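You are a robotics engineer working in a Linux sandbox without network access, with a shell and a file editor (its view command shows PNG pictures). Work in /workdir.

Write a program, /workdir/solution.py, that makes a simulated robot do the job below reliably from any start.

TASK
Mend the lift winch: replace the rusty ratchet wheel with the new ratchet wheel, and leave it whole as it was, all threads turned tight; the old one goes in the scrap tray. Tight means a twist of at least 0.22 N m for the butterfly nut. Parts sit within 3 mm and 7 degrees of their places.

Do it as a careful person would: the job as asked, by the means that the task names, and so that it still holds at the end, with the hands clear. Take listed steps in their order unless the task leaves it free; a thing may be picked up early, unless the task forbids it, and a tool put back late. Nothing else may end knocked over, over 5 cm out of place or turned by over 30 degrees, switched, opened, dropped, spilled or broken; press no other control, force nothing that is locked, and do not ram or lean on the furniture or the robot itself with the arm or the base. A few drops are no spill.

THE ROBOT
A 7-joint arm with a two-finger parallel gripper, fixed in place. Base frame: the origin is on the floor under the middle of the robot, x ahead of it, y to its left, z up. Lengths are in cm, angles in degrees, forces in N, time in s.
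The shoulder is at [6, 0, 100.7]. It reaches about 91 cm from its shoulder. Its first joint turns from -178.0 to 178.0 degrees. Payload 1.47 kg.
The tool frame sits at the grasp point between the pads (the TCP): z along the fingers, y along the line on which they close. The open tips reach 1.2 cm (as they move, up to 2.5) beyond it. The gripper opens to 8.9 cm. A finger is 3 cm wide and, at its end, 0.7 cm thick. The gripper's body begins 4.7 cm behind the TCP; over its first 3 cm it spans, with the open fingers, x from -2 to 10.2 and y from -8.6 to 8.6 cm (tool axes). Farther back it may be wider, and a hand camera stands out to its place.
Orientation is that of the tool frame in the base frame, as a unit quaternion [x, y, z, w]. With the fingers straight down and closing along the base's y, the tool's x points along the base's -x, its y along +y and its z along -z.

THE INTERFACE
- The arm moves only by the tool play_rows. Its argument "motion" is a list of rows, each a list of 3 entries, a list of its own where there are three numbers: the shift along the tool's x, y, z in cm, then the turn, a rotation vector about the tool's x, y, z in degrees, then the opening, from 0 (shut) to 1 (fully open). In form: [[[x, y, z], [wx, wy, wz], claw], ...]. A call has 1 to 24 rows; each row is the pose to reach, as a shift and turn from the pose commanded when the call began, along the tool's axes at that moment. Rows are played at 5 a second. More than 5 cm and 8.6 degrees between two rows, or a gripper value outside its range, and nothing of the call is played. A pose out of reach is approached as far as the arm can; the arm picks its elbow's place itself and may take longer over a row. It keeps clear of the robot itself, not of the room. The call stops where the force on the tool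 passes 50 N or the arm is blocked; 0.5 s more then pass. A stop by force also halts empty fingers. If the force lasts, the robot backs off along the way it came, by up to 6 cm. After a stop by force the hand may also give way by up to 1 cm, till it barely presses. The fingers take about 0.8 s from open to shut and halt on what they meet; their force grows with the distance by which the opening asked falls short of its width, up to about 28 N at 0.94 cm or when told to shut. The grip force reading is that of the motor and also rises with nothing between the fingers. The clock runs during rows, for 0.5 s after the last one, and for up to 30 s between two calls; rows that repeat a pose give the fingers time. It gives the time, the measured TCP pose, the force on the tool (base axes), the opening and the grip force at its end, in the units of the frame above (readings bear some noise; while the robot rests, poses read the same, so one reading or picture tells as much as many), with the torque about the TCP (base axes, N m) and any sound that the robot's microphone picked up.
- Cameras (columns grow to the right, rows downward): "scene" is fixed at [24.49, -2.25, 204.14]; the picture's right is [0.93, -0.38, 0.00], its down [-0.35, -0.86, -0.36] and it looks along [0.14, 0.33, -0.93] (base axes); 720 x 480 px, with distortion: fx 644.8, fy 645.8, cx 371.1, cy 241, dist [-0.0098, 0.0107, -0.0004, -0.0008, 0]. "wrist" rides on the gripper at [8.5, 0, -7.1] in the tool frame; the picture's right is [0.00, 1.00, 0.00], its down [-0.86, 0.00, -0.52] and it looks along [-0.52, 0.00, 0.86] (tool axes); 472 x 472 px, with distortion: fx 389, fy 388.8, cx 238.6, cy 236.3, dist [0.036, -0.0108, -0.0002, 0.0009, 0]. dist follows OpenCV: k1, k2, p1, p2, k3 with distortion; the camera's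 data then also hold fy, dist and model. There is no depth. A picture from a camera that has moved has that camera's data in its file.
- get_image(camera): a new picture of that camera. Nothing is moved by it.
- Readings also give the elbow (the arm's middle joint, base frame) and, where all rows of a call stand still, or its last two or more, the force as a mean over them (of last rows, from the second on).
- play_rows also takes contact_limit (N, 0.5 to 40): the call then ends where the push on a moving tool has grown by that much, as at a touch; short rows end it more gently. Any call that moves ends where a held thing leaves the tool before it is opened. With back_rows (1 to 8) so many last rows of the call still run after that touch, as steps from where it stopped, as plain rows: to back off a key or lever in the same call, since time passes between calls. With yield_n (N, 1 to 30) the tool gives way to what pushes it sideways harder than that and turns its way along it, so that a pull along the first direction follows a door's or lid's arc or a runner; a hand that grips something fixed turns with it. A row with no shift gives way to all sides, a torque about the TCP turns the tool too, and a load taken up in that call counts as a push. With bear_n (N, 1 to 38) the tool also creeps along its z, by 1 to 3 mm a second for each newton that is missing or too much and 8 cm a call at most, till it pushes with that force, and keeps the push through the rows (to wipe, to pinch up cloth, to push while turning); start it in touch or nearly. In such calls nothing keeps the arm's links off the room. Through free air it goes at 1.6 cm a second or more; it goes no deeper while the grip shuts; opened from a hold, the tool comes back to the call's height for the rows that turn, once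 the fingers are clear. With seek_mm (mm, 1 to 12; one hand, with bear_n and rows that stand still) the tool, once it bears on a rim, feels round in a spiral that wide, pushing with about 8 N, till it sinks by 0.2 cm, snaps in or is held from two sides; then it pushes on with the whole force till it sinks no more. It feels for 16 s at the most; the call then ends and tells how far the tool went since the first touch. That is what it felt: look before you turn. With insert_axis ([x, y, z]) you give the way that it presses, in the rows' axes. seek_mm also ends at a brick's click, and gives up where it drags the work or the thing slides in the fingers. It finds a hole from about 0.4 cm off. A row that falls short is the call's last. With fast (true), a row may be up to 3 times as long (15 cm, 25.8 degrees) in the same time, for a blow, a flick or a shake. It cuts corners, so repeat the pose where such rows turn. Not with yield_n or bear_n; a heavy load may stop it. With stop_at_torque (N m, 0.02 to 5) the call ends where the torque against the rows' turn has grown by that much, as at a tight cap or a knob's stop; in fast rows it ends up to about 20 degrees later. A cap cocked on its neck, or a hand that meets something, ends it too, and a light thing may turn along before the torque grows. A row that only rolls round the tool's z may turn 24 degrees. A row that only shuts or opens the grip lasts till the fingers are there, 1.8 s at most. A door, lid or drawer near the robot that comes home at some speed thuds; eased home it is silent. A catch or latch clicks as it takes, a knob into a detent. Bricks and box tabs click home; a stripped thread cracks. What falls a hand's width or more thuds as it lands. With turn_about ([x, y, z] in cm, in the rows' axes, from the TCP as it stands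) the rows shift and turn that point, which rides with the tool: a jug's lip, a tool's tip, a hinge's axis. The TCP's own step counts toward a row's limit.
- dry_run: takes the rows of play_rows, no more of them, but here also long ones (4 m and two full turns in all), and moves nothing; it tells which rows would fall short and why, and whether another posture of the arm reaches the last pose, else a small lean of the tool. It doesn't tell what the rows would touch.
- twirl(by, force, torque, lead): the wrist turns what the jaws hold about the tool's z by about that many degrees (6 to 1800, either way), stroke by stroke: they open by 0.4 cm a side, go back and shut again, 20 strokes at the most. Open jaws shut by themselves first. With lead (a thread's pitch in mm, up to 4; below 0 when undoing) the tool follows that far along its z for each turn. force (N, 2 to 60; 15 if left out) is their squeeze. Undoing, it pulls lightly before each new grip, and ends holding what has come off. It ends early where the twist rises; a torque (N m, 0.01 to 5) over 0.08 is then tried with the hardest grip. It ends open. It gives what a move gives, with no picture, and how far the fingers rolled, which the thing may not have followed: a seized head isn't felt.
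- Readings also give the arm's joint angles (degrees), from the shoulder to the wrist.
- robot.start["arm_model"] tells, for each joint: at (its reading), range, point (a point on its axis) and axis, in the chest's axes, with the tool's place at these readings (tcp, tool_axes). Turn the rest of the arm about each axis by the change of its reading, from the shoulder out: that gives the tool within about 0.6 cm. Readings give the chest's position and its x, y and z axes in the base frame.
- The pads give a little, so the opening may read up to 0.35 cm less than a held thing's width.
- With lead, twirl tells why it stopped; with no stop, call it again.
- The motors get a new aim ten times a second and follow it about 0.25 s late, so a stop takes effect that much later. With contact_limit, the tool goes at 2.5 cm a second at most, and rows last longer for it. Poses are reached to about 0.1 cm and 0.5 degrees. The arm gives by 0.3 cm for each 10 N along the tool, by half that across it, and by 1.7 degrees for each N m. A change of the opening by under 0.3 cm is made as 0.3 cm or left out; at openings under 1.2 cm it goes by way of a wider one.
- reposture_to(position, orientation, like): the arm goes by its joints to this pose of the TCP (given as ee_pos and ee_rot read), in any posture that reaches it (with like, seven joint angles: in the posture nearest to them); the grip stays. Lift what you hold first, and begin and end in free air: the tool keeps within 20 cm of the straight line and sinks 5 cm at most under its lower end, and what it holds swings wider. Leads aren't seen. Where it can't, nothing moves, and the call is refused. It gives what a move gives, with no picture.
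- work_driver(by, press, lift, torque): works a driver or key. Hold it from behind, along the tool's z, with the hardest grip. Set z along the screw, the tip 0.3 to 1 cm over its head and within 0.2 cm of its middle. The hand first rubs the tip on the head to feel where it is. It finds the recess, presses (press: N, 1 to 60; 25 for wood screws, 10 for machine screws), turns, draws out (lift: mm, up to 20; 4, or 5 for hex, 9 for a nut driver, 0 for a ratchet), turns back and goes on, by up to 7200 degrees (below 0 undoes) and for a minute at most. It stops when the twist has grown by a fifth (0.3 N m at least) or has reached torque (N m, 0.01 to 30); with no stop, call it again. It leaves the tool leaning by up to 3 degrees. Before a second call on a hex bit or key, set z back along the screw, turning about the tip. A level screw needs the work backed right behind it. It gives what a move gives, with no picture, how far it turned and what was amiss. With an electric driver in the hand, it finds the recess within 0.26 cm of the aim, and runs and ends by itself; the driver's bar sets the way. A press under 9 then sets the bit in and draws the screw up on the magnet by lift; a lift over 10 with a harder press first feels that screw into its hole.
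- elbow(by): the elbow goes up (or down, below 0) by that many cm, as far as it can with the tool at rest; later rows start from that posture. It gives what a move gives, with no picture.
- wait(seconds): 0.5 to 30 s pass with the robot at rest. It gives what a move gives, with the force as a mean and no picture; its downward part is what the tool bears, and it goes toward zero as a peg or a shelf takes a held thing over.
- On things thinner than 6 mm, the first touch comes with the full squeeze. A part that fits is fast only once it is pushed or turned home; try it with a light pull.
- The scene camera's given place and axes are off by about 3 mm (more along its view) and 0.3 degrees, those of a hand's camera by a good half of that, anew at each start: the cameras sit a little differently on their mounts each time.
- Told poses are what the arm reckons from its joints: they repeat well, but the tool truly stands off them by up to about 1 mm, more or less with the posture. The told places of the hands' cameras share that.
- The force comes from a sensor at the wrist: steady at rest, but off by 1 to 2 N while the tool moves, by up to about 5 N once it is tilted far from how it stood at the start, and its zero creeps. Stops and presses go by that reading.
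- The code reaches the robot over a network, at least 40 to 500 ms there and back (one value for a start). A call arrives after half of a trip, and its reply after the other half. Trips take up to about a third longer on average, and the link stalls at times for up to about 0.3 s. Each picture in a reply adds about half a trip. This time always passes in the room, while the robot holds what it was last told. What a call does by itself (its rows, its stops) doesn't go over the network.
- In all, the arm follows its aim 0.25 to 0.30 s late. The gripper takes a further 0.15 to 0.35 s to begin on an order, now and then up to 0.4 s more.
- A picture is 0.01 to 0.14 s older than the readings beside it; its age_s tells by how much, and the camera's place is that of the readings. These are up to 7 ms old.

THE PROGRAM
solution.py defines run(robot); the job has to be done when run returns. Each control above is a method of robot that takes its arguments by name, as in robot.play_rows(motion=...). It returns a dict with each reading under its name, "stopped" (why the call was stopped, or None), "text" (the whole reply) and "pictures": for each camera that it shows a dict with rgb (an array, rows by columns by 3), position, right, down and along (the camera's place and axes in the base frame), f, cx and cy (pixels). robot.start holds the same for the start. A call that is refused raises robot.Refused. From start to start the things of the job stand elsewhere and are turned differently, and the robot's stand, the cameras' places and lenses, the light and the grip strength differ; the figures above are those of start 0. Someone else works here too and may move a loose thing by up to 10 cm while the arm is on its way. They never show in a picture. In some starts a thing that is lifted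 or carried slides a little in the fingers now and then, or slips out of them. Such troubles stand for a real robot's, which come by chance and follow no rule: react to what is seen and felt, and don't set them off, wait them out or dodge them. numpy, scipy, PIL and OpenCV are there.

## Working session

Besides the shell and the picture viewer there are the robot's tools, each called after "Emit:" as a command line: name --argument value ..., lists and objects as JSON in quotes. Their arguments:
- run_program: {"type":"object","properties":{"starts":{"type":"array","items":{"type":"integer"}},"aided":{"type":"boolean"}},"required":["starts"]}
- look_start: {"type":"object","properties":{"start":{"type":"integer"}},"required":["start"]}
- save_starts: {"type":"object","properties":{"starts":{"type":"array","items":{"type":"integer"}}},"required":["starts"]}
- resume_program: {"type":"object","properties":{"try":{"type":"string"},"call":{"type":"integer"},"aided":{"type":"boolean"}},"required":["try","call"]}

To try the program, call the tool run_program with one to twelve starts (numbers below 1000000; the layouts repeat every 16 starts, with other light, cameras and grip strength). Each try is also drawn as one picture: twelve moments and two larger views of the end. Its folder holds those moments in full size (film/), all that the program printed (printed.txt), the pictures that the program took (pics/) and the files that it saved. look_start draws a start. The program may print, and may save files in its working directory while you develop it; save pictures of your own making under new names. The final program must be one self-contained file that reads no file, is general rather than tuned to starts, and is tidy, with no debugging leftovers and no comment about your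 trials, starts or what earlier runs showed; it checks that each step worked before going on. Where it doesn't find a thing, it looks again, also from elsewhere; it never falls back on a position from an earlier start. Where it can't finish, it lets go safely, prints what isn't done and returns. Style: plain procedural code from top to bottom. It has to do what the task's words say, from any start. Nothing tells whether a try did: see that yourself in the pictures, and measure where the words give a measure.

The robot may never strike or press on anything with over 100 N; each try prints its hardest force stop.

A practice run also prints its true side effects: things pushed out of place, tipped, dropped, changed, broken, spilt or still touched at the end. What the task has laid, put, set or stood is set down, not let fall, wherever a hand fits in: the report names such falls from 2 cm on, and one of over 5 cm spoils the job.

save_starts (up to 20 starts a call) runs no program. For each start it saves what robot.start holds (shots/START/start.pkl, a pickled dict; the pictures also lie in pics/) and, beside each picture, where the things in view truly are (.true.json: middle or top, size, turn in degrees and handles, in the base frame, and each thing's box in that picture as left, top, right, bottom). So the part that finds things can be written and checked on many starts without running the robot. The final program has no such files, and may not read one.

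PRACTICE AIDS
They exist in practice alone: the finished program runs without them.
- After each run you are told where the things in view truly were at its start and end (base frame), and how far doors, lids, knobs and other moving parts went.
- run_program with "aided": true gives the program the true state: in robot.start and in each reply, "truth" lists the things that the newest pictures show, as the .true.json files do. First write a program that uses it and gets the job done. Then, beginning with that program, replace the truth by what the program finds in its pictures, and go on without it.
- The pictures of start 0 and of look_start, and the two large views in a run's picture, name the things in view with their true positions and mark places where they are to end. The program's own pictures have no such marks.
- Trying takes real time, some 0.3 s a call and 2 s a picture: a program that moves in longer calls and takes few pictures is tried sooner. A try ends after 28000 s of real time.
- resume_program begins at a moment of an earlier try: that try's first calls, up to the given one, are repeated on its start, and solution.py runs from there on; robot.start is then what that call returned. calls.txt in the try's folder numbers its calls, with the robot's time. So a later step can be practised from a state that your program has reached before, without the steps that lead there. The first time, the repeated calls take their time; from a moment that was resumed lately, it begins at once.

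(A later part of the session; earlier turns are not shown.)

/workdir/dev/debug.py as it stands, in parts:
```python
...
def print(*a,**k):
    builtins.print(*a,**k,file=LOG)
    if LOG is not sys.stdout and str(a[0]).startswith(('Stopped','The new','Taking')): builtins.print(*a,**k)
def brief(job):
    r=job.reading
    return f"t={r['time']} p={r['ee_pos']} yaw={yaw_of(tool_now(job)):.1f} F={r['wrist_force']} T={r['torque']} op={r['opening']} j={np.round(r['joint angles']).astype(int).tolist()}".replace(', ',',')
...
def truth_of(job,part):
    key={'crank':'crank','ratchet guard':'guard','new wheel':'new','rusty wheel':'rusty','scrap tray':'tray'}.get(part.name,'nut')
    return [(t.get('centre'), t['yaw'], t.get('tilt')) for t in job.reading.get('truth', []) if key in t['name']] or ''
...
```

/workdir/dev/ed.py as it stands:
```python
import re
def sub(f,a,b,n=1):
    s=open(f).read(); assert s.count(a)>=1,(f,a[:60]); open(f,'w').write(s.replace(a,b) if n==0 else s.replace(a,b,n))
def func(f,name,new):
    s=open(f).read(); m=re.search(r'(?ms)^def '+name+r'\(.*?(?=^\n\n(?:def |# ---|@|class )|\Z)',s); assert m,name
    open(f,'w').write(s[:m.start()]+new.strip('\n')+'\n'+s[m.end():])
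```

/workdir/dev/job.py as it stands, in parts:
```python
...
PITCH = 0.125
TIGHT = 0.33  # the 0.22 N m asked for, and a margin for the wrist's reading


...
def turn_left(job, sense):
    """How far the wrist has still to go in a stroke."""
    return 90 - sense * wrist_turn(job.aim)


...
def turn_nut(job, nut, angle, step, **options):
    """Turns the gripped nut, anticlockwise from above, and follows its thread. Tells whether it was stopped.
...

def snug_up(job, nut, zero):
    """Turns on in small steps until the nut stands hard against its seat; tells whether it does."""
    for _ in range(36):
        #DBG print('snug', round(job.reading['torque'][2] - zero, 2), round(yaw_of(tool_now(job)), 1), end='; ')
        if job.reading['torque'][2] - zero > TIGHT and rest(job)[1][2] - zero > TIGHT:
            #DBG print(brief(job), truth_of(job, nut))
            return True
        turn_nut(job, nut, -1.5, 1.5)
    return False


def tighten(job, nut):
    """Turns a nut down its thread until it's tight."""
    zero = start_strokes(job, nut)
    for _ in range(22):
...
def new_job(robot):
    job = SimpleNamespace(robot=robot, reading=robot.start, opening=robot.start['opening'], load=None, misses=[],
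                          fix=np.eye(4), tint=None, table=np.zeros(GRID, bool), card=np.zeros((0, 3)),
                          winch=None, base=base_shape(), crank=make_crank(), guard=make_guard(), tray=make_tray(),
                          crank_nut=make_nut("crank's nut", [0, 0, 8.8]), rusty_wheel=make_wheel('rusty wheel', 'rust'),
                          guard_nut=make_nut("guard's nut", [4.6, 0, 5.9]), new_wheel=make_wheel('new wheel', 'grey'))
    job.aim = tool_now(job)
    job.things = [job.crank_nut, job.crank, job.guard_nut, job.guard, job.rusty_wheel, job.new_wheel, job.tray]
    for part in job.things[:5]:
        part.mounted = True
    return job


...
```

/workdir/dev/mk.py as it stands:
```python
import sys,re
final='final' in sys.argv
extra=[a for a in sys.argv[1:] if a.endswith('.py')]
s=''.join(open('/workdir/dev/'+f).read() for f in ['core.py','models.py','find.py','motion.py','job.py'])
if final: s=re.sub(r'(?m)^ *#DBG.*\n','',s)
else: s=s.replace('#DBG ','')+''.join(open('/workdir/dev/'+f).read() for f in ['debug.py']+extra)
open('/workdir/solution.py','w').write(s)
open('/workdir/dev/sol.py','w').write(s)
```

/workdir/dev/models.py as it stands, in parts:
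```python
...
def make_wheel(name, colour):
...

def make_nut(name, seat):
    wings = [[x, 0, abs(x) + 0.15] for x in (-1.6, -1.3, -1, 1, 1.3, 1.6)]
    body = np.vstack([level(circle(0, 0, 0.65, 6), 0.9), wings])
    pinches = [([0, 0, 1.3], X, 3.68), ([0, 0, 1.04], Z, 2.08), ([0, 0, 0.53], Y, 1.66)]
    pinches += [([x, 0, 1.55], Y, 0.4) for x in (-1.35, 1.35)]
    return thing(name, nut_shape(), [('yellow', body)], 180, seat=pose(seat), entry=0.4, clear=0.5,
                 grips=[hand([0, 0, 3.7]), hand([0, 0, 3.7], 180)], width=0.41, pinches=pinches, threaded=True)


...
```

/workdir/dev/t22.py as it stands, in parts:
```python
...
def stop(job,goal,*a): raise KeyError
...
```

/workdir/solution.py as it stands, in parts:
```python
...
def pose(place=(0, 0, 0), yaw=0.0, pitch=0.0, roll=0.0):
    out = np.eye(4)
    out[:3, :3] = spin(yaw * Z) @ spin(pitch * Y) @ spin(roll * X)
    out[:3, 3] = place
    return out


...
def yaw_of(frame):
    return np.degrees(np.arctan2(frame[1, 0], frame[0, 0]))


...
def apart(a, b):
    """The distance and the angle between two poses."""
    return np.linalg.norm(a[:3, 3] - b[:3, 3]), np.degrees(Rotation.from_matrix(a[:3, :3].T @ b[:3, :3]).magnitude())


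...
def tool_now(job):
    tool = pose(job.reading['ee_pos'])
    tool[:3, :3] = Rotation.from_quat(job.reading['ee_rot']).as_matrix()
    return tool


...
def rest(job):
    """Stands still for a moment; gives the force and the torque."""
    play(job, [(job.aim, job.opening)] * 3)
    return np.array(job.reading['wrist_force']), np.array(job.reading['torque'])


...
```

```bash
cd /workdir/dev && python3 - <<'E'
from ed import sub, func
func('job.py','snug_up','''def snug_up(job, nut, zero):
    """Turns on in small steps until the nut has its full twist, or is tight and prises the pads apart.
    Tells whether it has got that far within the wrist's range."""
    for _ in range(round(min(turn_left(job, -1) + 55, 75) / 1.5)):
        prised = job.reading['opening'] - nut.width
        enough = TIGHT if prised > 0.35 else nut.twist
        #DBG print('snug', round(job.reading['torque'][2] - zero, 2), round(yaw_of(tool_now(job)), 1), round(prised, 2), end='; ')
        if job.reading['torque'][2] - zero > enough and rest(job)[1][2] - zero > enough:
            #DBG print(brief(job), truth_of(job, nut))
            nut.frame = nut.frame @ pose(yaw=np.degrees(prised / PAD))
            return True
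        turn_nut(job, nut, -1.5, 1.5)
    return False
''')
sub('job.py','''TIGHT = 0.33  # the 0.22 N m asked for, and a margin for the wrist's reading
''','''PAD = 3.0  # a finger's width
TIGHT = 0.4  # the 0.22 N m asked for, and a margin for the wrist's reading
''')
sub('job.py','''                          crank_nut=make_nut("crank's nut", [0, 0, 8.8]), rusty_wheel=make_wheel('rusty wheel', 'rust'),
                          guard_nut=make_nut("guard's nut", [4.6, 0, 5.9]), new_wheel=make_wheel('new wheel', 'grey'))
''','''                          rusty_wheel=make_wheel('rusty wheel', 'rust'), new_wheel=make_wheel('new wheel', 'grey'),
                          crank_nut=make_nut("crank's nut", [0, 0, 8.8], TIGHT),
                          guard_nut=make_nut("guard's nut", [4.6, 0, 5.9], 2 * TIGHT))
''')
sub('models.py','''def make_nut(name, seat):
''','''def make_nut(name, seat, twist):
    """A butterfly nut that is to be turned to a twist: one on a soft seat needs more than one on a hard stop."""
''')
sub('models.py','''width=0.41, pinches=pinches, threaded=True)''','''width=0.41, pinches=pinches, threaded=True,
                 twist=twist)''')
E
python3 mk.py final; diff old/final_run025.py ../solution.py; awk 'length>120' ../solution.py; python3 mk.py; cd .. && python3 -c "import solution"
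```

```text
421c421,422
< def make_nut(name, seat):
---
> def make_nut(name, seat, twist):
>     """A butterfly nut that is to be turned to a twist: one on a soft seat needs more than one on a hard stop."""
427c428,429
<                  grips=[hand([0, 0, 3.7]), hand([0, 0, 3.7], 180)], width=0.41, pinches=pinches, threaded=True)
---
>                  grips=[hand([0, 0, 3.7]), hand([0, 0, 3.7], 180)], width=0.41, pinches=pinches, threaded=True,
>                  twist=twist)
1544c1546,1547
< TIGHT = 0.33  # the 0.22 N m asked for, and a margin for the wrist's reading
---
> PAD = 3.0  # a finger's width
> TIGHT = 0.4  # the 0.22 N m asked for, and a margin for the wrist's reading
1636,1638c1639,1645
<     """Turns on in small steps until the nut stands hard against its seat; tells whether it does."""
<     for _ in range(36):
<         if job.reading['torque'][2] - zero > TIGHT and rest(job)[1][2] - zero > TIGHT:
---
>     """Turns on in small steps until the nut has its full twist, or is tight and prises the pads apart.
>     Tells whether it has got that far within the wrist's range."""
>     for _ in range(round(min(turn_left(job, -1) + 55, 75) / 1.5)):
>         prised = job.reading['opening'] - nut.width
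>         enough = TIGHT if prised > 0.35 else nut.twist
>         if job.reading['torque'][2] - zero > enough and rest(job)[1][2] - zero > enough:
>             nut.frame = nut.frame @ pose(yaw=np.degrees(prised / PAD))
1754,1755c1761,1763
<                           crank_nut=make_nut("crank's nut", [0, 0, 8.8]), rusty_wheel=make_wheel('rusty wheel', 'rust'),
<                           guard_nut=make_nut("guard's nut", [4.6, 0, 5.9]), new_wheel=make_wheel('new wheel', 'grey'))
---
>                           rusty_wheel=make_wheel('rusty wheel', 'rust'), new_wheel=make_wheel('new wheel', 'grey'),
>                           crank_nut=make_nut("crank's nut", [0, 0, 8.8], TIGHT),
>                           guard_nut=make_nut("guard's nut", [4.6, 0, 5.9], 2 * TIGHT))
```

Emit:
run_program --starts '[166,167,168,169,170,171,172,173,174,175,176,177]' --aided false

```text
start 166: the program ran to its end; ended at 721 s after 349 calls; force stops 0; side effects: none; picture: runs/034_start166/film.png
truly, at the start (base frame, cm): new ratchet wheel middle [66.3, -17.6, 75.1], turned -78.0 degrees; ratchet guard middle [35.7, -35.1, 78.9], turned -135.0 degrees; winch crank middle [40.1, -30.6, 83.4], turned -135.0 degrees; butterfly nut middle [33.5, -37.2, 80.9], turned -135.0 degrees; butterfly nut middle [36.8, -33.9, 83.9], turned -135.0 degrees; scrap top [21.2, -52.3, 74.4], turned -135.0 degrees
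truly, at the end (base frame, cm): ratchet guard middle [35.7, -35.0, 78.9], turned -135.0 degrees; winch crank middle [40.1, -30.7, 83.4], turned -137.0 degrees; butterfly nut middle [33.5, -37.2, 80.9], turned -29.0 degrees; butterfly nut middle [36.8, -33.9, 83.9], turned -10.0 degrees; rusty ratchet wheel middle [21.2, -52.4, 75.5], turned -165.0 degrees; scrap top [21.2, -52.3, 74.4], turned -135.0 degrees; scrap tray middle [21.2, -52.3, 75.4], turned -135.0 degrees; leaflet middle [43.4, -69.6, 87.3], turned -128.0 degrees
The new wheel is in, the rusty one is in the tray, and both nuts are tight.

start 167: the program ran to its end; ended at 740 s after 359 calls; force stops 0; side effects: none; picture: runs/034_start167/film.png
truly, at the start (base frame, cm): new ratchet wheel middle [54.0, 53.1, 75.1], turned 151.0 degrees; ratchet guard middle [49.2, 42.7, 78.9], turned -45.0 degrees; winch crank middle [44.8, 47.1, 83.4], turned -45.0 degrees; butterfly nut middle [51.3, 40.6, 80.9], turned -45.0 degrees; butterfly nut middle [48.1, 43.8, 83.9], turned -45.0 degrees; scrap top [66.5, 28.3, 74.4], turned -45.0 degrees
truly, at the end (base frame, cm): ratchet guard middle [49.2, 42.7, 78.9], turned -45.0 degrees; winch crank middle [44.9, 47.2, 83.4], turned -47.0 degrees; butterfly nut middle [51.3, 40.6, 80.9], turned 68.0 degrees; butterfly nut middle [48.1, 43.8, 83.9], turned -64.0 degrees; scrap tray middle [66.5, 28.3, 75.4], turned -45.0 degrees; leaflet middle [75.6, 59.2, 87.3], turned -55.0 degrees
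The new wheel is in, the rusty one is in the tray, and both nuts are tight.

start 168: the program ran to its end; ended at 789 s after 400 calls; force stops 0; side effects: none; picture: runs/034_start168/film.png
truly, at the start (base frame, cm): new ratchet wheel middle [40.7, 45.3, 75.1], turned 134.0 degrees; ratchet guard middle [52.8, 39.2, 78.9], turned -45.0 degrees; winch crank middle [48.3, 43.6, 83.4], turned -45.0 degrees; butterfly nut middle [54.9, 37.0, 80.9], turned -45.0 degrees; butterfly nut middle [51.6, 40.3, 83.9], turned -45.0 degrees; scrap top [70.0, 24.7, 74.4], turned -45.0 degrees
truly, at the end (base frame, cm): ratchet guard middle [52.7, 39.2, 78.9], turned -45.0 degrees; winch crank middle [48.4, 43.7, 83.4], turned -47.0 degrees; butterfly nut middle [54.9, 37.0, 80.9], turned -130.0 degrees; butterfly nut middle [51.6, 40.3, 83.9], turned 86.0 degrees; rusty ratchet wheel middle [70.1, 24.7, 75.5], turned -75.0 degrees; scrap top [70.0, 24.7, 74.4], turned -45.0 degrees; leaflet middle [75.5, 49.1, 87.3], turned -32.0 degrees; scrap tray middle [70.0, 24.7, 75.4], turned -45.0 degrees
The new wheel is in, the rusty one is in the tray, and both nuts are tight.

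start 169: the program ran to its end; ended at 758 s after 383 calls; force stops 0; side effects: none; picture: runs/034_start169/film.png
truly, at the start (base frame, cm): new ratchet wheel middle [52.4, 44.2, 75.1], turned 89.0 degrees; ratchet guard middle [42.2, 42.7, 78.9], turned -45.0 degrees; winch crank middle [37.7, 47.1, 83.4], turned -45.0 degrees; butterfly nut middle [44.3, 40.6, 80.9], turned -45.0 degrees; butterfly nut middle [41.0, 43.8, 83.9], turned -45.0 degrees; scrap top [59.4, 28.3, 74.4], turned -45.0 degrees; leaflet middle [57.9, 66.3, 87.3], turned -38.0 degrees
truly, at the end (base frame, cm): ratchet guard middle [42.1, 42.8, 78.9], turned -45.0 degrees; winch crank middle [37.8, 47.2, 83.4], turned -47.0 degrees; butterfly nut middle [44.3, 40.6, 80.9], turned 56.0 degrees; butterfly nut middle [41.0, 43.8, 83.9], turned -59.0 degrees; rusty ratchet wheel middle [59.5, 28.2, 75.5], turned -60.0 degrees; scrap top [59.4, 28.3, 74.4], turned -45.0 degrees; leaflet middle [57.9, 66.3, 87.3], turned -38.0 degrees; scrap tray middle [59.4, 28.3, 75.4], turned -45.0 degrees
The new wheel is in, the rusty one is in the tray, and both nuts are tight.

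start 170: the program ran to its end; ended at 709 s after 348 calls; force stops 0; side effects: none; picture: runs/034_start170/film.png
truly, at the start (base frame, cm): new ratchet wheel middle [62.6, 6.5, 75.1], turned 143.0 degrees; ratchet guard middle [60.0, -9.6, 78.9], turned -90.0 degrees; winch crank middle [60.0, -3.3, 83.4], turned -90.0 degrees; butterfly nut middle [60.0, -12.6, 80.9], turned -90.0 degrees; butterfly nut middle [60.0, -8.0, 83.9], turned -90.0 degrees; scrap top [62.0, -32.0, 74.4], turned -90.0 degrees
truly, at the end (base frame, cm): ratchet guard middle [60.0, -9.7, 78.9], turned -90.0 degrees; winch crank middle [60.1, -3.4, 83.4], turned -92.0 degrees; butterfly nut middle [60.0, -12.6, 80.9], turned 10.0 degrees; butterfly nut middle [60.0, -8.0, 83.9], turned 61.0 degrees; rusty ratchet wheel middle [61.9, -31.9, 75.5], turned -105.0 degrees; scrap top [62.0, -32.0, 74.4], turned -90.0 degrees; leaflet middle [82.7, -8.1, 87.3], turned -90.0 degrees; scrap tray middle [62.0, -32.0, 75.4], turned -90.0 degrees
The new wheel is in, the rusty one is in the tray, and both nuts are tight.

start 171: the program ran to its end; ended at 1159 s after 521 calls; force stops 0; side effects: none; picture: runs/034_start171/film.png
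truly, at the start (base frame, cm): new ratchet wheel middle [38.7, 51.9, 75.1], turned -96.0 degrees; ratchet guard middle [45.7, 32.1, 78.9], turned -45.0 degrees; winch crank middle [41.3, 36.5, 83.4], turned -45.0 degrees; butterfly nut middle [47.8, 30.0, 80.9], turned -45.0 degrees; butterfly nut middle [44.6, 33.2, 83.9], turned -45.0 degrees; scrap top [62.9, 17.7, 74.4], turned -45.0 degrees; scrap tray middle [62.9, 17.7, 75.4], turned -45.0 degrees
truly, at the end (base frame, cm): ratchet guard middle [45.7, 32.1, 78.9], turned -45.0 degrees; winch crank middle [41.3, 36.6, 83.4], turned -47.0 degrees; butterfly nut middle [47.8, 30.0, 80.9], turned 44.0 degrees; butterfly nut middle [44.6, 33.2, 83.9], turned 110.0 degrees; rusty ratchet wheel middle [63.0, 17.7, 75.5], turned -75.0 degrees; scrap top [62.9, 17.7, 74.4], turned -45.0 degrees; scrap tray middle [62.9, 17.7, 75.4], turned -45.0 degrees; leaflet middle [65.4, 56.9, 87.3], turned -48.0 degrees
The new wheel is in, the rusty one is in the tray, and both nuts are tight.

start 172: the program ran to its end; ended at 800 s after 340 calls; force stops 0; side effects: none; picture: runs/034_start172/film.png
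truly, at the start (base frame, cm): new ratchet wheel middle [29.7, 61.1, 75.1], turned -81.0 degrees; ratchet guard middle [49.2, 49.8, 78.9], turned -45.0 degrees; winch crank middle [44.8, 54.2, 83.4], turned -45.0 degrees; butterfly nut middle [51.3, 47.7, 80.9], turned -45.0 degrees; butterfly nut middle [48.1, 50.9, 83.9], turned -45.0 degrees; scrap top [66.5, 35.4, 74.4], turned -45.0 degrees
truly, at the end (base frame, cm): ratchet guard middle [49.2, 49.8, 78.9], turned -45.0 degrees; winch crank middle [44.9, 54.3, 83.4], turned -47.0 degrees; butterfly nut middle [51.3, 47.7, 80.9], turned 70.0 degrees; butterfly nut middle [48.1, 50.9, 83.9], turned 119.0 degrees; rusty ratchet wheel middle [66.6, 35.4, 75.5], turned -75.0 degrees; scrap top [66.5, 35.4, 74.4], turned -45.0 degrees; leaflet middle [70.3, 64.2, 87.3], turned -61.0 degrees; scrap tray middle [66.5, 35.4, 75.4], turned -45.0 degrees
The new wheel is in, the rusty one is in the tray, and both nuts are tight.

start 173: the program ran to its end; ended at 730 s after 359 calls; force stops 0; side effects: none; picture: runs/034_start173/film.png
truly, at the start (base frame, cm): new ratchet wheel middle [38.3, 39.5, 75.1], turned 51.0 degrees; ratchet guard middle [49.2, 42.7, 78.9], turned -45.0 degrees; winch crank middle [44.8, 47.1, 83.4], turned -45.0 degrees; butterfly nut middle [51.3, 40.6, 80.9], turned -45.0 degrees; butterfly nut middle [48.1, 43.8, 83.9], turned -45.0 degrees; scrap top [66.5, 28.3, 74.4], turned -45.0 degrees
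truly, at the end (base frame, cm): ratchet guard middle [49.3, 42.7, 78.9], turned -45.0 degrees; winch crank middle [44.9, 47.2, 83.4], turned -47.0 degrees; butterfly nut middle [51.3, 40.6, 80.9], turned 66.0 degrees; butterfly nut middle [48.1, 43.8, 83.9], turned -64.0 degrees; rusty ratchet wheel middle [66.6, 28.3, 75.5], turned -75.0 degrees; scrap top [66.5, 28.3, 74.4], turned -45.0 degrees; scrap tray middle [66.5, 28.3, 75.4], turned -45.0 degrees; leaflet middle [82.2, 58.3, 87.3], turned -44.0 degrees
The new wheel is in, the rusty one is in the tray, and both nuts are tight.

start 174: the program ran to its end; ended at 742 s after 343 calls; force stops 0; side effects: none; picture: runs/034_start174/film.png
truly, at the start (base frame, cm): new ratchet wheel middle [25.8, 49.7, 75.1], turned -19.0 degrees; ratchet guard middle [45.7, 39.2, 78.9], turned -45.0 degrees; winch crank middle [41.3, 43.6, 83.4], turned -45.0 degrees; butterfly nut middle [47.8, 37.0, 80.9], turned -45.0 degrees; butterfly nut middle [44.6, 40.3, 83.9], turned -45.0 degrees; scrap top [62.9, 24.7, 74.4], turned -45.0 degrees; scrap tray middle [62.9, 24.7, 75.4], turned -45.0 degrees
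truly, at the end (base frame, cm): ratchet guard middle [45.7, 39.2, 78.9], turned -45.0 degrees; winch crank middle [41.4, 43.7, 83.4], turned -47.0 degrees; butterfly nut middle [47.8, 37.0, 80.9], turned 65.0 degrees; butterfly nut middle [44.6, 40.3, 83.9], turned -64.0 degrees; rusty ratchet wheel middle [62.9, 24.8, 75.5], turned -57.0 degrees; scrap top [62.9, 24.7, 74.4], turned -45.0 degrees; scrap tray middle [62.9, 24.7, 75.4], turned -45.0 degrees; leaflet middle [71.7, 57.5, 87.3], turned -44.0 degrees
The new wheel is in, the rusty one is in the tray, and both nuts are tight.

start 175: the program ran to its end; ended at 730 s after 363 calls; force stops 0; side effects: none; picture: runs/034_start175/film.png
truly, at the start (base frame, cm): new ratchet wheel middle [58.6, 17.3, 75.1], turned 53.0 degrees; ratchet guard middle [65.0, 0.4, 78.9], turned -90.0 degrees; winch crank middle [65.0, 6.7, 83.4], turned -90.0 degrees; butterfly nut middle [65.0, -2.6, 80.9], turned -90.0 degrees; butterfly nut middle [65.0, 2.0, 83.9], turned -90.0 degrees; scrap top [67.0, -22.0, 74.4], turned -90.0 degrees
truly, at the end (base frame, cm): ratchet guard middle [65.0, 0.5, 78.9], turned -90.0 degrees; winch crank middle [65.1, 6.6, 83.4], turned -92.0 degrees; butterfly nut middle [65.0, -2.6, 80.9], turned -156.0 degrees; butterfly nut middle [65.0, 2.0, 83.9], turned -123.0 degrees; rusty ratchet wheel middle [66.9, -22.1, 75.5], turned -120.0 degrees; scrap top [67.0, -22.0, 74.4], turned -90.0 degrees; scrap tray middle [67.0, -22.0, 75.4], turned -90.0 degrees; leaflet middle [90.3, -17.6, 87.3], turned -97.0 degrees
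The new wheel is in, the rusty one is in the tray, and both nuts are tight.

start 176: the program ran to its end; ended at 763 s after 353 calls; force stops 0; side effects: none; picture: runs/034_start176/film.png
truly, at the start (base frame, cm): new ratchet wheel middle [24.9, 45.4, 75.1], turned 178.0 degrees; ratchet guard middle [38.6, 39.2, 78.9], turned -45.0 degrees; winch crank middle [34.2, 43.6, 83.4], turned -45.0 degrees; butterfly nut middle [40.7, 37.0, 80.9], turned -45.0 degrees; butterfly nut middle [37.5, 40.3, 83.9], turned -45.0 degrees; scrap top [55.9, 24.7, 74.4], turned -45.0 degrees; scrap tray middle [55.9, 24.7, 75.4], turned -45.0 degrees
truly, at the end (base frame, cm): ratchet guard middle [38.7, 39.2, 78.9], turned -45.0 degrees; winch crank middle [34.3, 43.7, 83.4], turned -47.0 degrees; butterfly nut middle [40.7, 37.0, 80.9], turned -130.0 degrees; butterfly nut middle [37.5, 40.3, 83.9], turned -59.0 degrees; rusty ratchet wheel middle [55.8, 24.6, 75.5], turned -90.0 degrees; scrap top [55.9, 24.7, 74.4], turned -45.0 degrees; leaflet middle [56.3, 62.0, 87.3], turned -55.0 degrees; scrap tray middle [55.9, 24.7, 75.4], turned -45.0 degrees
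The new wheel is in, the rusty one is in the tray, and both nuts are tight.

start 177: the program ran to its end; ended at 716 s after 360 calls; force stops 0; side effects: none; picture: runs/034_start177/film.png
truly, at the start (base frame, cm): new ratchet wheel middle [33.5, 52.5, 75.1], turned -9.0 degrees; ratchet guard middle [49.2, 35.6, 78.9], turned -45.0 degrees; winch crank middle [44.8, 40.1, 83.4], turned -45.0 degrees; butterfly nut middle [51.3, 33.5, 80.9], turned -45.0 degrees; butterfly nut middle [48.1, 36.8, 83.9], turned -45.0 degrees; scrap top [66.5, 21.2, 74.4], turned -45.0 degrees
truly, at the end (base frame, cm): ratchet guard middle [49.1, 35.7, 78.9], turned -45.0 degrees; winch crank middle [44.9, 40.1, 83.4], turned -47.0 degrees; butterfly nut middle [51.3, 33.5, 80.9], turned 62.0 degrees; butterfly nut middle [48.1, 36.8, 83.9], turned 95.0 degrees; rusty ratchet wheel middle [66.6, 21.1, 75.5], turned -75.0 degrees; scrap top [66.5, 21.2, 74.4], turned -45.0 degrees; leaflet middle [75.2, 42.0, 87.3], turned -36.0 degrees; scrap tray middle [66.5, 21.2, 75.4], turned -45.0 degrees
The new wheel is in, the rusty one is in the tray, and both nuts are tight.
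```

```bash
cd /workdir; ls runs | tail -15; for d in runs/034_*; do echo "== $d"; grep -i "anew\|not done\|isn't" $d/printed.txt $d/log.txt | head -8; done
```

```text
031_start158
032_start158
033_start158
034_start166
034_start167
034_start168
034_start169
034_start170
034_start171
034_start172
034_start173
034_start174
034_start175
034_start176
034_start177
== runs/034_start166
== runs/034_start167
runs/034_start167/log.txt:Beginning the step anew: the ratchet guard slipped out of the fingers.
== runs/034_start168
runs/034_start168/log.txt:Beginning the step anew: the new wheel slipped out of the fingers.
== runs/034_start169
== runs/034_start170
== runs/034_start171
runs/034_start171/log.txt:Beginning the step anew: the ratchet guard slipped out of the fingers.
runs/034_start171/log.txt:Beginning the step anew: the ratchet guard had to be stood up first.
runs/034_start171/log.txt:Beginning the step anew: the ratchet guard had to be stood up first.
runs/034_start171/log.txt:Beginning the step anew: the ratchet guard had to be stood up first.
runs/034_start171/log.txt:Beginning the step anew: the ratchet guard had to be stood up first.
runs/034_start171/log.txt:Beginning the step anew: the ratchet guard slipped out of the fingers.
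== runs/034_start172
== runs/034_start173
== runs/034_start174
== runs/034_start175
== runs/034_start176
== runs/034_start177
```

```bash
cd /workdir; for d in runs/034_*; do echo "== $d"; grep snug $d/log.txt | tail -40 | cut -c1-140 | awk '{printf "%s | ", $0} END{print ""}' | cut -c1-1500; done
```

```text
== runs/034_start166
snug -0.07 8.8 -0.01; snug 0.1 7.6 -0.01; snug 0.09 6.2 -0.01; snug 0.19 4.9 -0.01; snug 0.16 3.4 -0.01; snug 0.24 1.9 -0.01; snug 0.24 0.5  | snug -0.12 10.6 -0.01; snug 0.14 9.9 -0.01; snug 0.16 8.1 -0.01; snug 0.18 6.9 -0.01; snug 0.19 5.4 -0.01; snug 0.22 3.8 -0.01; snug 0.22 2. | 
== runs/034_start167
snug -0.14 102.0 0.0; snug 0.19 100.7 0.0; snug 0.14 99.4 0.0; snug 0.23 98.1 0.0; snug 0.24 96.3 0.0; snug 0.27 95.1 0.0; snug 0.29 93.8 0. | snug -0.09 -41.2 0.0; snug 0.12 -41.9 0.0; snug 0.15 -43.5 0.0; snug 0.16 -44.8 0.0; snug 0.18 -46.3 0.0; snug 0.2 -47.9 0.0; snug 0.21 -49. | 
== runs/034_start168
snug -0.1 85.8 0.0; snug 0.17 84.6 0.0; snug 0.2 83.2 0.0; snug 0.16 81.7 0.0; snug 0.24 80.2 0.0; snug 0.25 79.0 0.0; snug 0.26 77.3 0.0; s | snug -0.12 106.7 0.0; snug 0.13 105.8 0.0; snug 0.16 104.5 0.0; snug 0.18 102.9 0.0; snug 0.2 101.3 0.0; snug 0.21 100.2 0.0; snug 0.24 98.4 | 
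== runs/034_start169
snug -0.13 92.4 -0.02; snug 0.1 91.8 -0.02; snug 0.14 90.2 -0.02; snug 0.15 88.7 -0.02; snug 0.21 87.0 -0.02; snug 0.21 85.8 -0.02; snug 0.2 | snug 0.05 -38.3 -0.02; snug 0.14 -39.6 -0.02; snug 0.16 -41.0 -0.02; snug 0.18 -42.3 -0.02; snug 0.19 -44.0 -0.02; snug 0.21 -45.4 -0.02; sn | 
== runs/034_start170
snug -0.07 49.5 -0.02; snug 0.1 48.3 -0.02; snug 0.1 46.9 -0.02; snug 0.18 45.5 -0.02; snug 0.19 44.1 -0.02; snug 0.23 42.5 -0.02; snug 0.13 | snug -0.02 -97.9 -0.02; snug 0.13 -99.1 -0.02; snug 0.15 -100.4 -0.02; snug 0.16 -102.0 -0.02; snug 0.18 -103.2 -0.02; snug 0.2 -104.8 -0.02 | 
== runs/034_start171
snug -0.09 78.6 -0.02; snug 0.16 77.2 -0.02; snug 0.17 76.0 -0.02; snug 0.25 74.5 -0.02; snug 0.23 73.2 -0.02; snug 0.28 71.4 0.04; snug 0.2 | snug -0.13 -48.2 -0.02; snug 0.15 -49.0 -0.02; snug 0.14 -50.4 -0.02; snug 0.17 -52.1 -0.02; snug 0.18 -53.4 -0.02; snug 0.2 -54.9 -0.02; sn | 
== runs/034_start172
snug -0.09 108.3 0.0; snug 0.14 107.5 0.0; snug 0.14 106.0 0.0; snug 0.19 104.7 0.0; snug 0.22 103.1 0.0; snug 0.15 101.7 0.0; snug 0.23 100 | snug 0.05 -38.8 0.0; snug 0.14 -39.9 0.0; snug 0.15 -41.3 0.0; snug 0.17 -42.7 0.0; snug 0.17 -44.4 0.0; snug 0.2 -45.6 0.0; snug 0.21 -47.2 | 
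== runs/034_start173
snug -0.08 103.6 -0.01; snug 0.1 102.7 -0.01; snug 0.16 101.3 -0.01; snug 0.19 100.0 -0.01; snug 0.16 98.1 -0.01; snug 0.13 96.9 -0.01; snug | snug -0.11 -42.7 -0.01; snug 0.13 -43.5 -0.01; snug 0.15 -45.2 -0.01; snug 0.17 -46.5 -0.01; snug 0.19 -48.2 -0.01; snug 0.2 -49.7 -0.01; sn | 
== runs/034_start174
snug -0.1 105.8 -0.01; snug 0.14 104.5 -0.01; snug 0.11 103.2 -0.01; snug 0.14 101.9 -0.01; snug 0.18 100.4 -0.01; snug 0.11 98.8 -0.01; snu | snug -0.06 -43.3 -0.01; snug 0.13 -44.1 -0.01; snug 0.15 -45.8 -0.01; snug 0.17 -47.1 -0.01; snug 0.19 -48.4 -0.01; snug 0.2 -50.1 -0.01; sn | 
== runs/034_start175
snug -0.09 57.3 -0.01; snug 0.09 56.6 -0.01; snug 0.12 54.9 -0.01; snug 0.1 53.6 -0.01; snug 0.2 52.1 -0.01; snug 0.23 50.6 -0.01; snug 0.3  | snug -0.14 76.4 -0.01; snug 0.15 75.6 -0.01; snug 0.16 74.0 -0.01; snug 0.2 72.8 -0.01; snug 0.21 71.0 -0.01; snug 0.23 69.6 -0.01; snug 0.2 | 
== runs/034_start176
snug -0.1 86.1 0.0; snug 0.13 85.4 0.0; snug 0.13 83.7 0.0; snug 0.15 82.5 0.0; snug 0.19 80.9 0.0; snug 0.2 79.6 0.0; snug 0.19 77.9 0.0; s | snug 0.12 -37.2 0.0; snug 0.14 -38.7 0.0; snug 0.15 -40.3 0.0; snug 0.19 -41.9 0.0; snug 0.19 -43.3 0.0; snug 0.21 -44.6 0.0; snug 0.23 -46. | 
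== runs/034_start177
snug 0.05 97.4 -0.01; snug 0.16 96.5 -0.01; snug 0.11 94.9 -0.01; snug 0.12 93.5 -0.01; snug 0.12 91.9 -0.01; snug 0.26 90.4 -0.01; snug 0.1 | snug -0.14 113.8 -0.01; snug 0.17 112.7 -0.01; snug 0.19 111.2 -0.01; snug 0.2 109.8 -0.01; snug 0.23 108.3 -0.01; snug 0.24 106.8 -0.01; sn | 
```

```bash
cd /workdir; for d in runs/034_*; do echo "== $d"; grep snug $d/log.txt | python3 -c "
import sys,re
for l in sys.stdin:
    p=[x.split() for x in l.strip().split(';') if x.strip()]
    p=[x for x in p if x[0]=='snug']
    t=[float(x[1]) for x in p]; y=[float(x[2]) for x in p]; o=[float(x[3]) for x in p]
    print(len(p),'turn %.1f'%(y[0]-y[-1]),'last',t[-5:],'open',o[-1])
"; done
```

```text
== runs/034_start166
31 turn 43.1 last [0.8, 0.8, 0.83, 0.82, 0.87] open 0.27
16 turn 21.0 last [0.31, 0.32, 0.31, 0.3, 0.57] open 0.03
== runs/034_start167
28 turn 38.9 last [0.77, 0.78, 0.8, 0.86, 0.84] open 0.27
18 turn 23.8 last [0.31, 0.31, 0.32, 0.32, 0.63] open 0.03
== runs/034_start168
29 turn 40.5 last [0.75, 0.78, 0.8, 0.82, 0.85] open 0.27
17 turn 22.3 last [0.32, 0.31, 0.32, 0.32, 0.67] open 0.03
== runs/034_start169
30 turn 41.5 last [0.77, 0.81, 0.85, 0.83, 0.82] open 0.32
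16 turn 21.4 last [0.29, 0.31, 0.31, 0.3, 0.52] open 0.03
== runs/034_start170
32 turn 44.8 last [0.79, 0.84, 0.83, 0.83, 0.91] open 0.31
17 turn 22.8 last [0.31, 0.31, 0.31, 0.31, 0.7] open 0.07
== runs/034_start171
29 turn 40.4 last [0.77, 0.87, 0.8, 0.89, 0.88] open 0.34
17 turn 22.5 last [0.3, 0.31, 0.3, 0.31, 0.61] open 0.04
== runs/034_start172
31 turn 43.0 last [0.78, 0.81, 0.86, 0.85, 0.84] open 0.28
17 turn 22.8 last [0.3, 0.3, 0.3, 0.3, 0.62] open 0.02
== runs/034_start173
31 turn 43.2 last [0.76, 0.76, 0.85, 0.83, 0.89] open 0.3
17 turn 22.6 last [0.31, 0.31, 0.3, 0.3, 0.69] open 0.07
== runs/034_start174
33 turn 46.5 last [0.79, 0.83, 0.82, 0.84, 0.85] open 0.31
16 turn 21.5 last [0.31, 0.3, 0.31, 0.3, 0.49] open 0.02
== runs/034_start175
27 turn 37.2 last [0.75, 0.76, 0.76, 0.82, 0.82] open 0.24
16 turn 20.7 last [0.3, 0.32, 0.31, 0.31, 0.69] open 0.06
== runs/034_start176
30 turn 41.5 last [0.79, 0.82, 0.85, 0.86, 0.86] open 0.3
16 turn 22.2 last [0.31, 0.31, 0.29, 0.32, 0.44] open 0.03
== runs/034_start177
29 turn 40.4 last [0.76, 0.74, 0.8, 0.82, 0.88] open 0.26
15 turn 20.0 last [0.31, 0.31, 0.31, 0.31, 0.55] open 0.04
```

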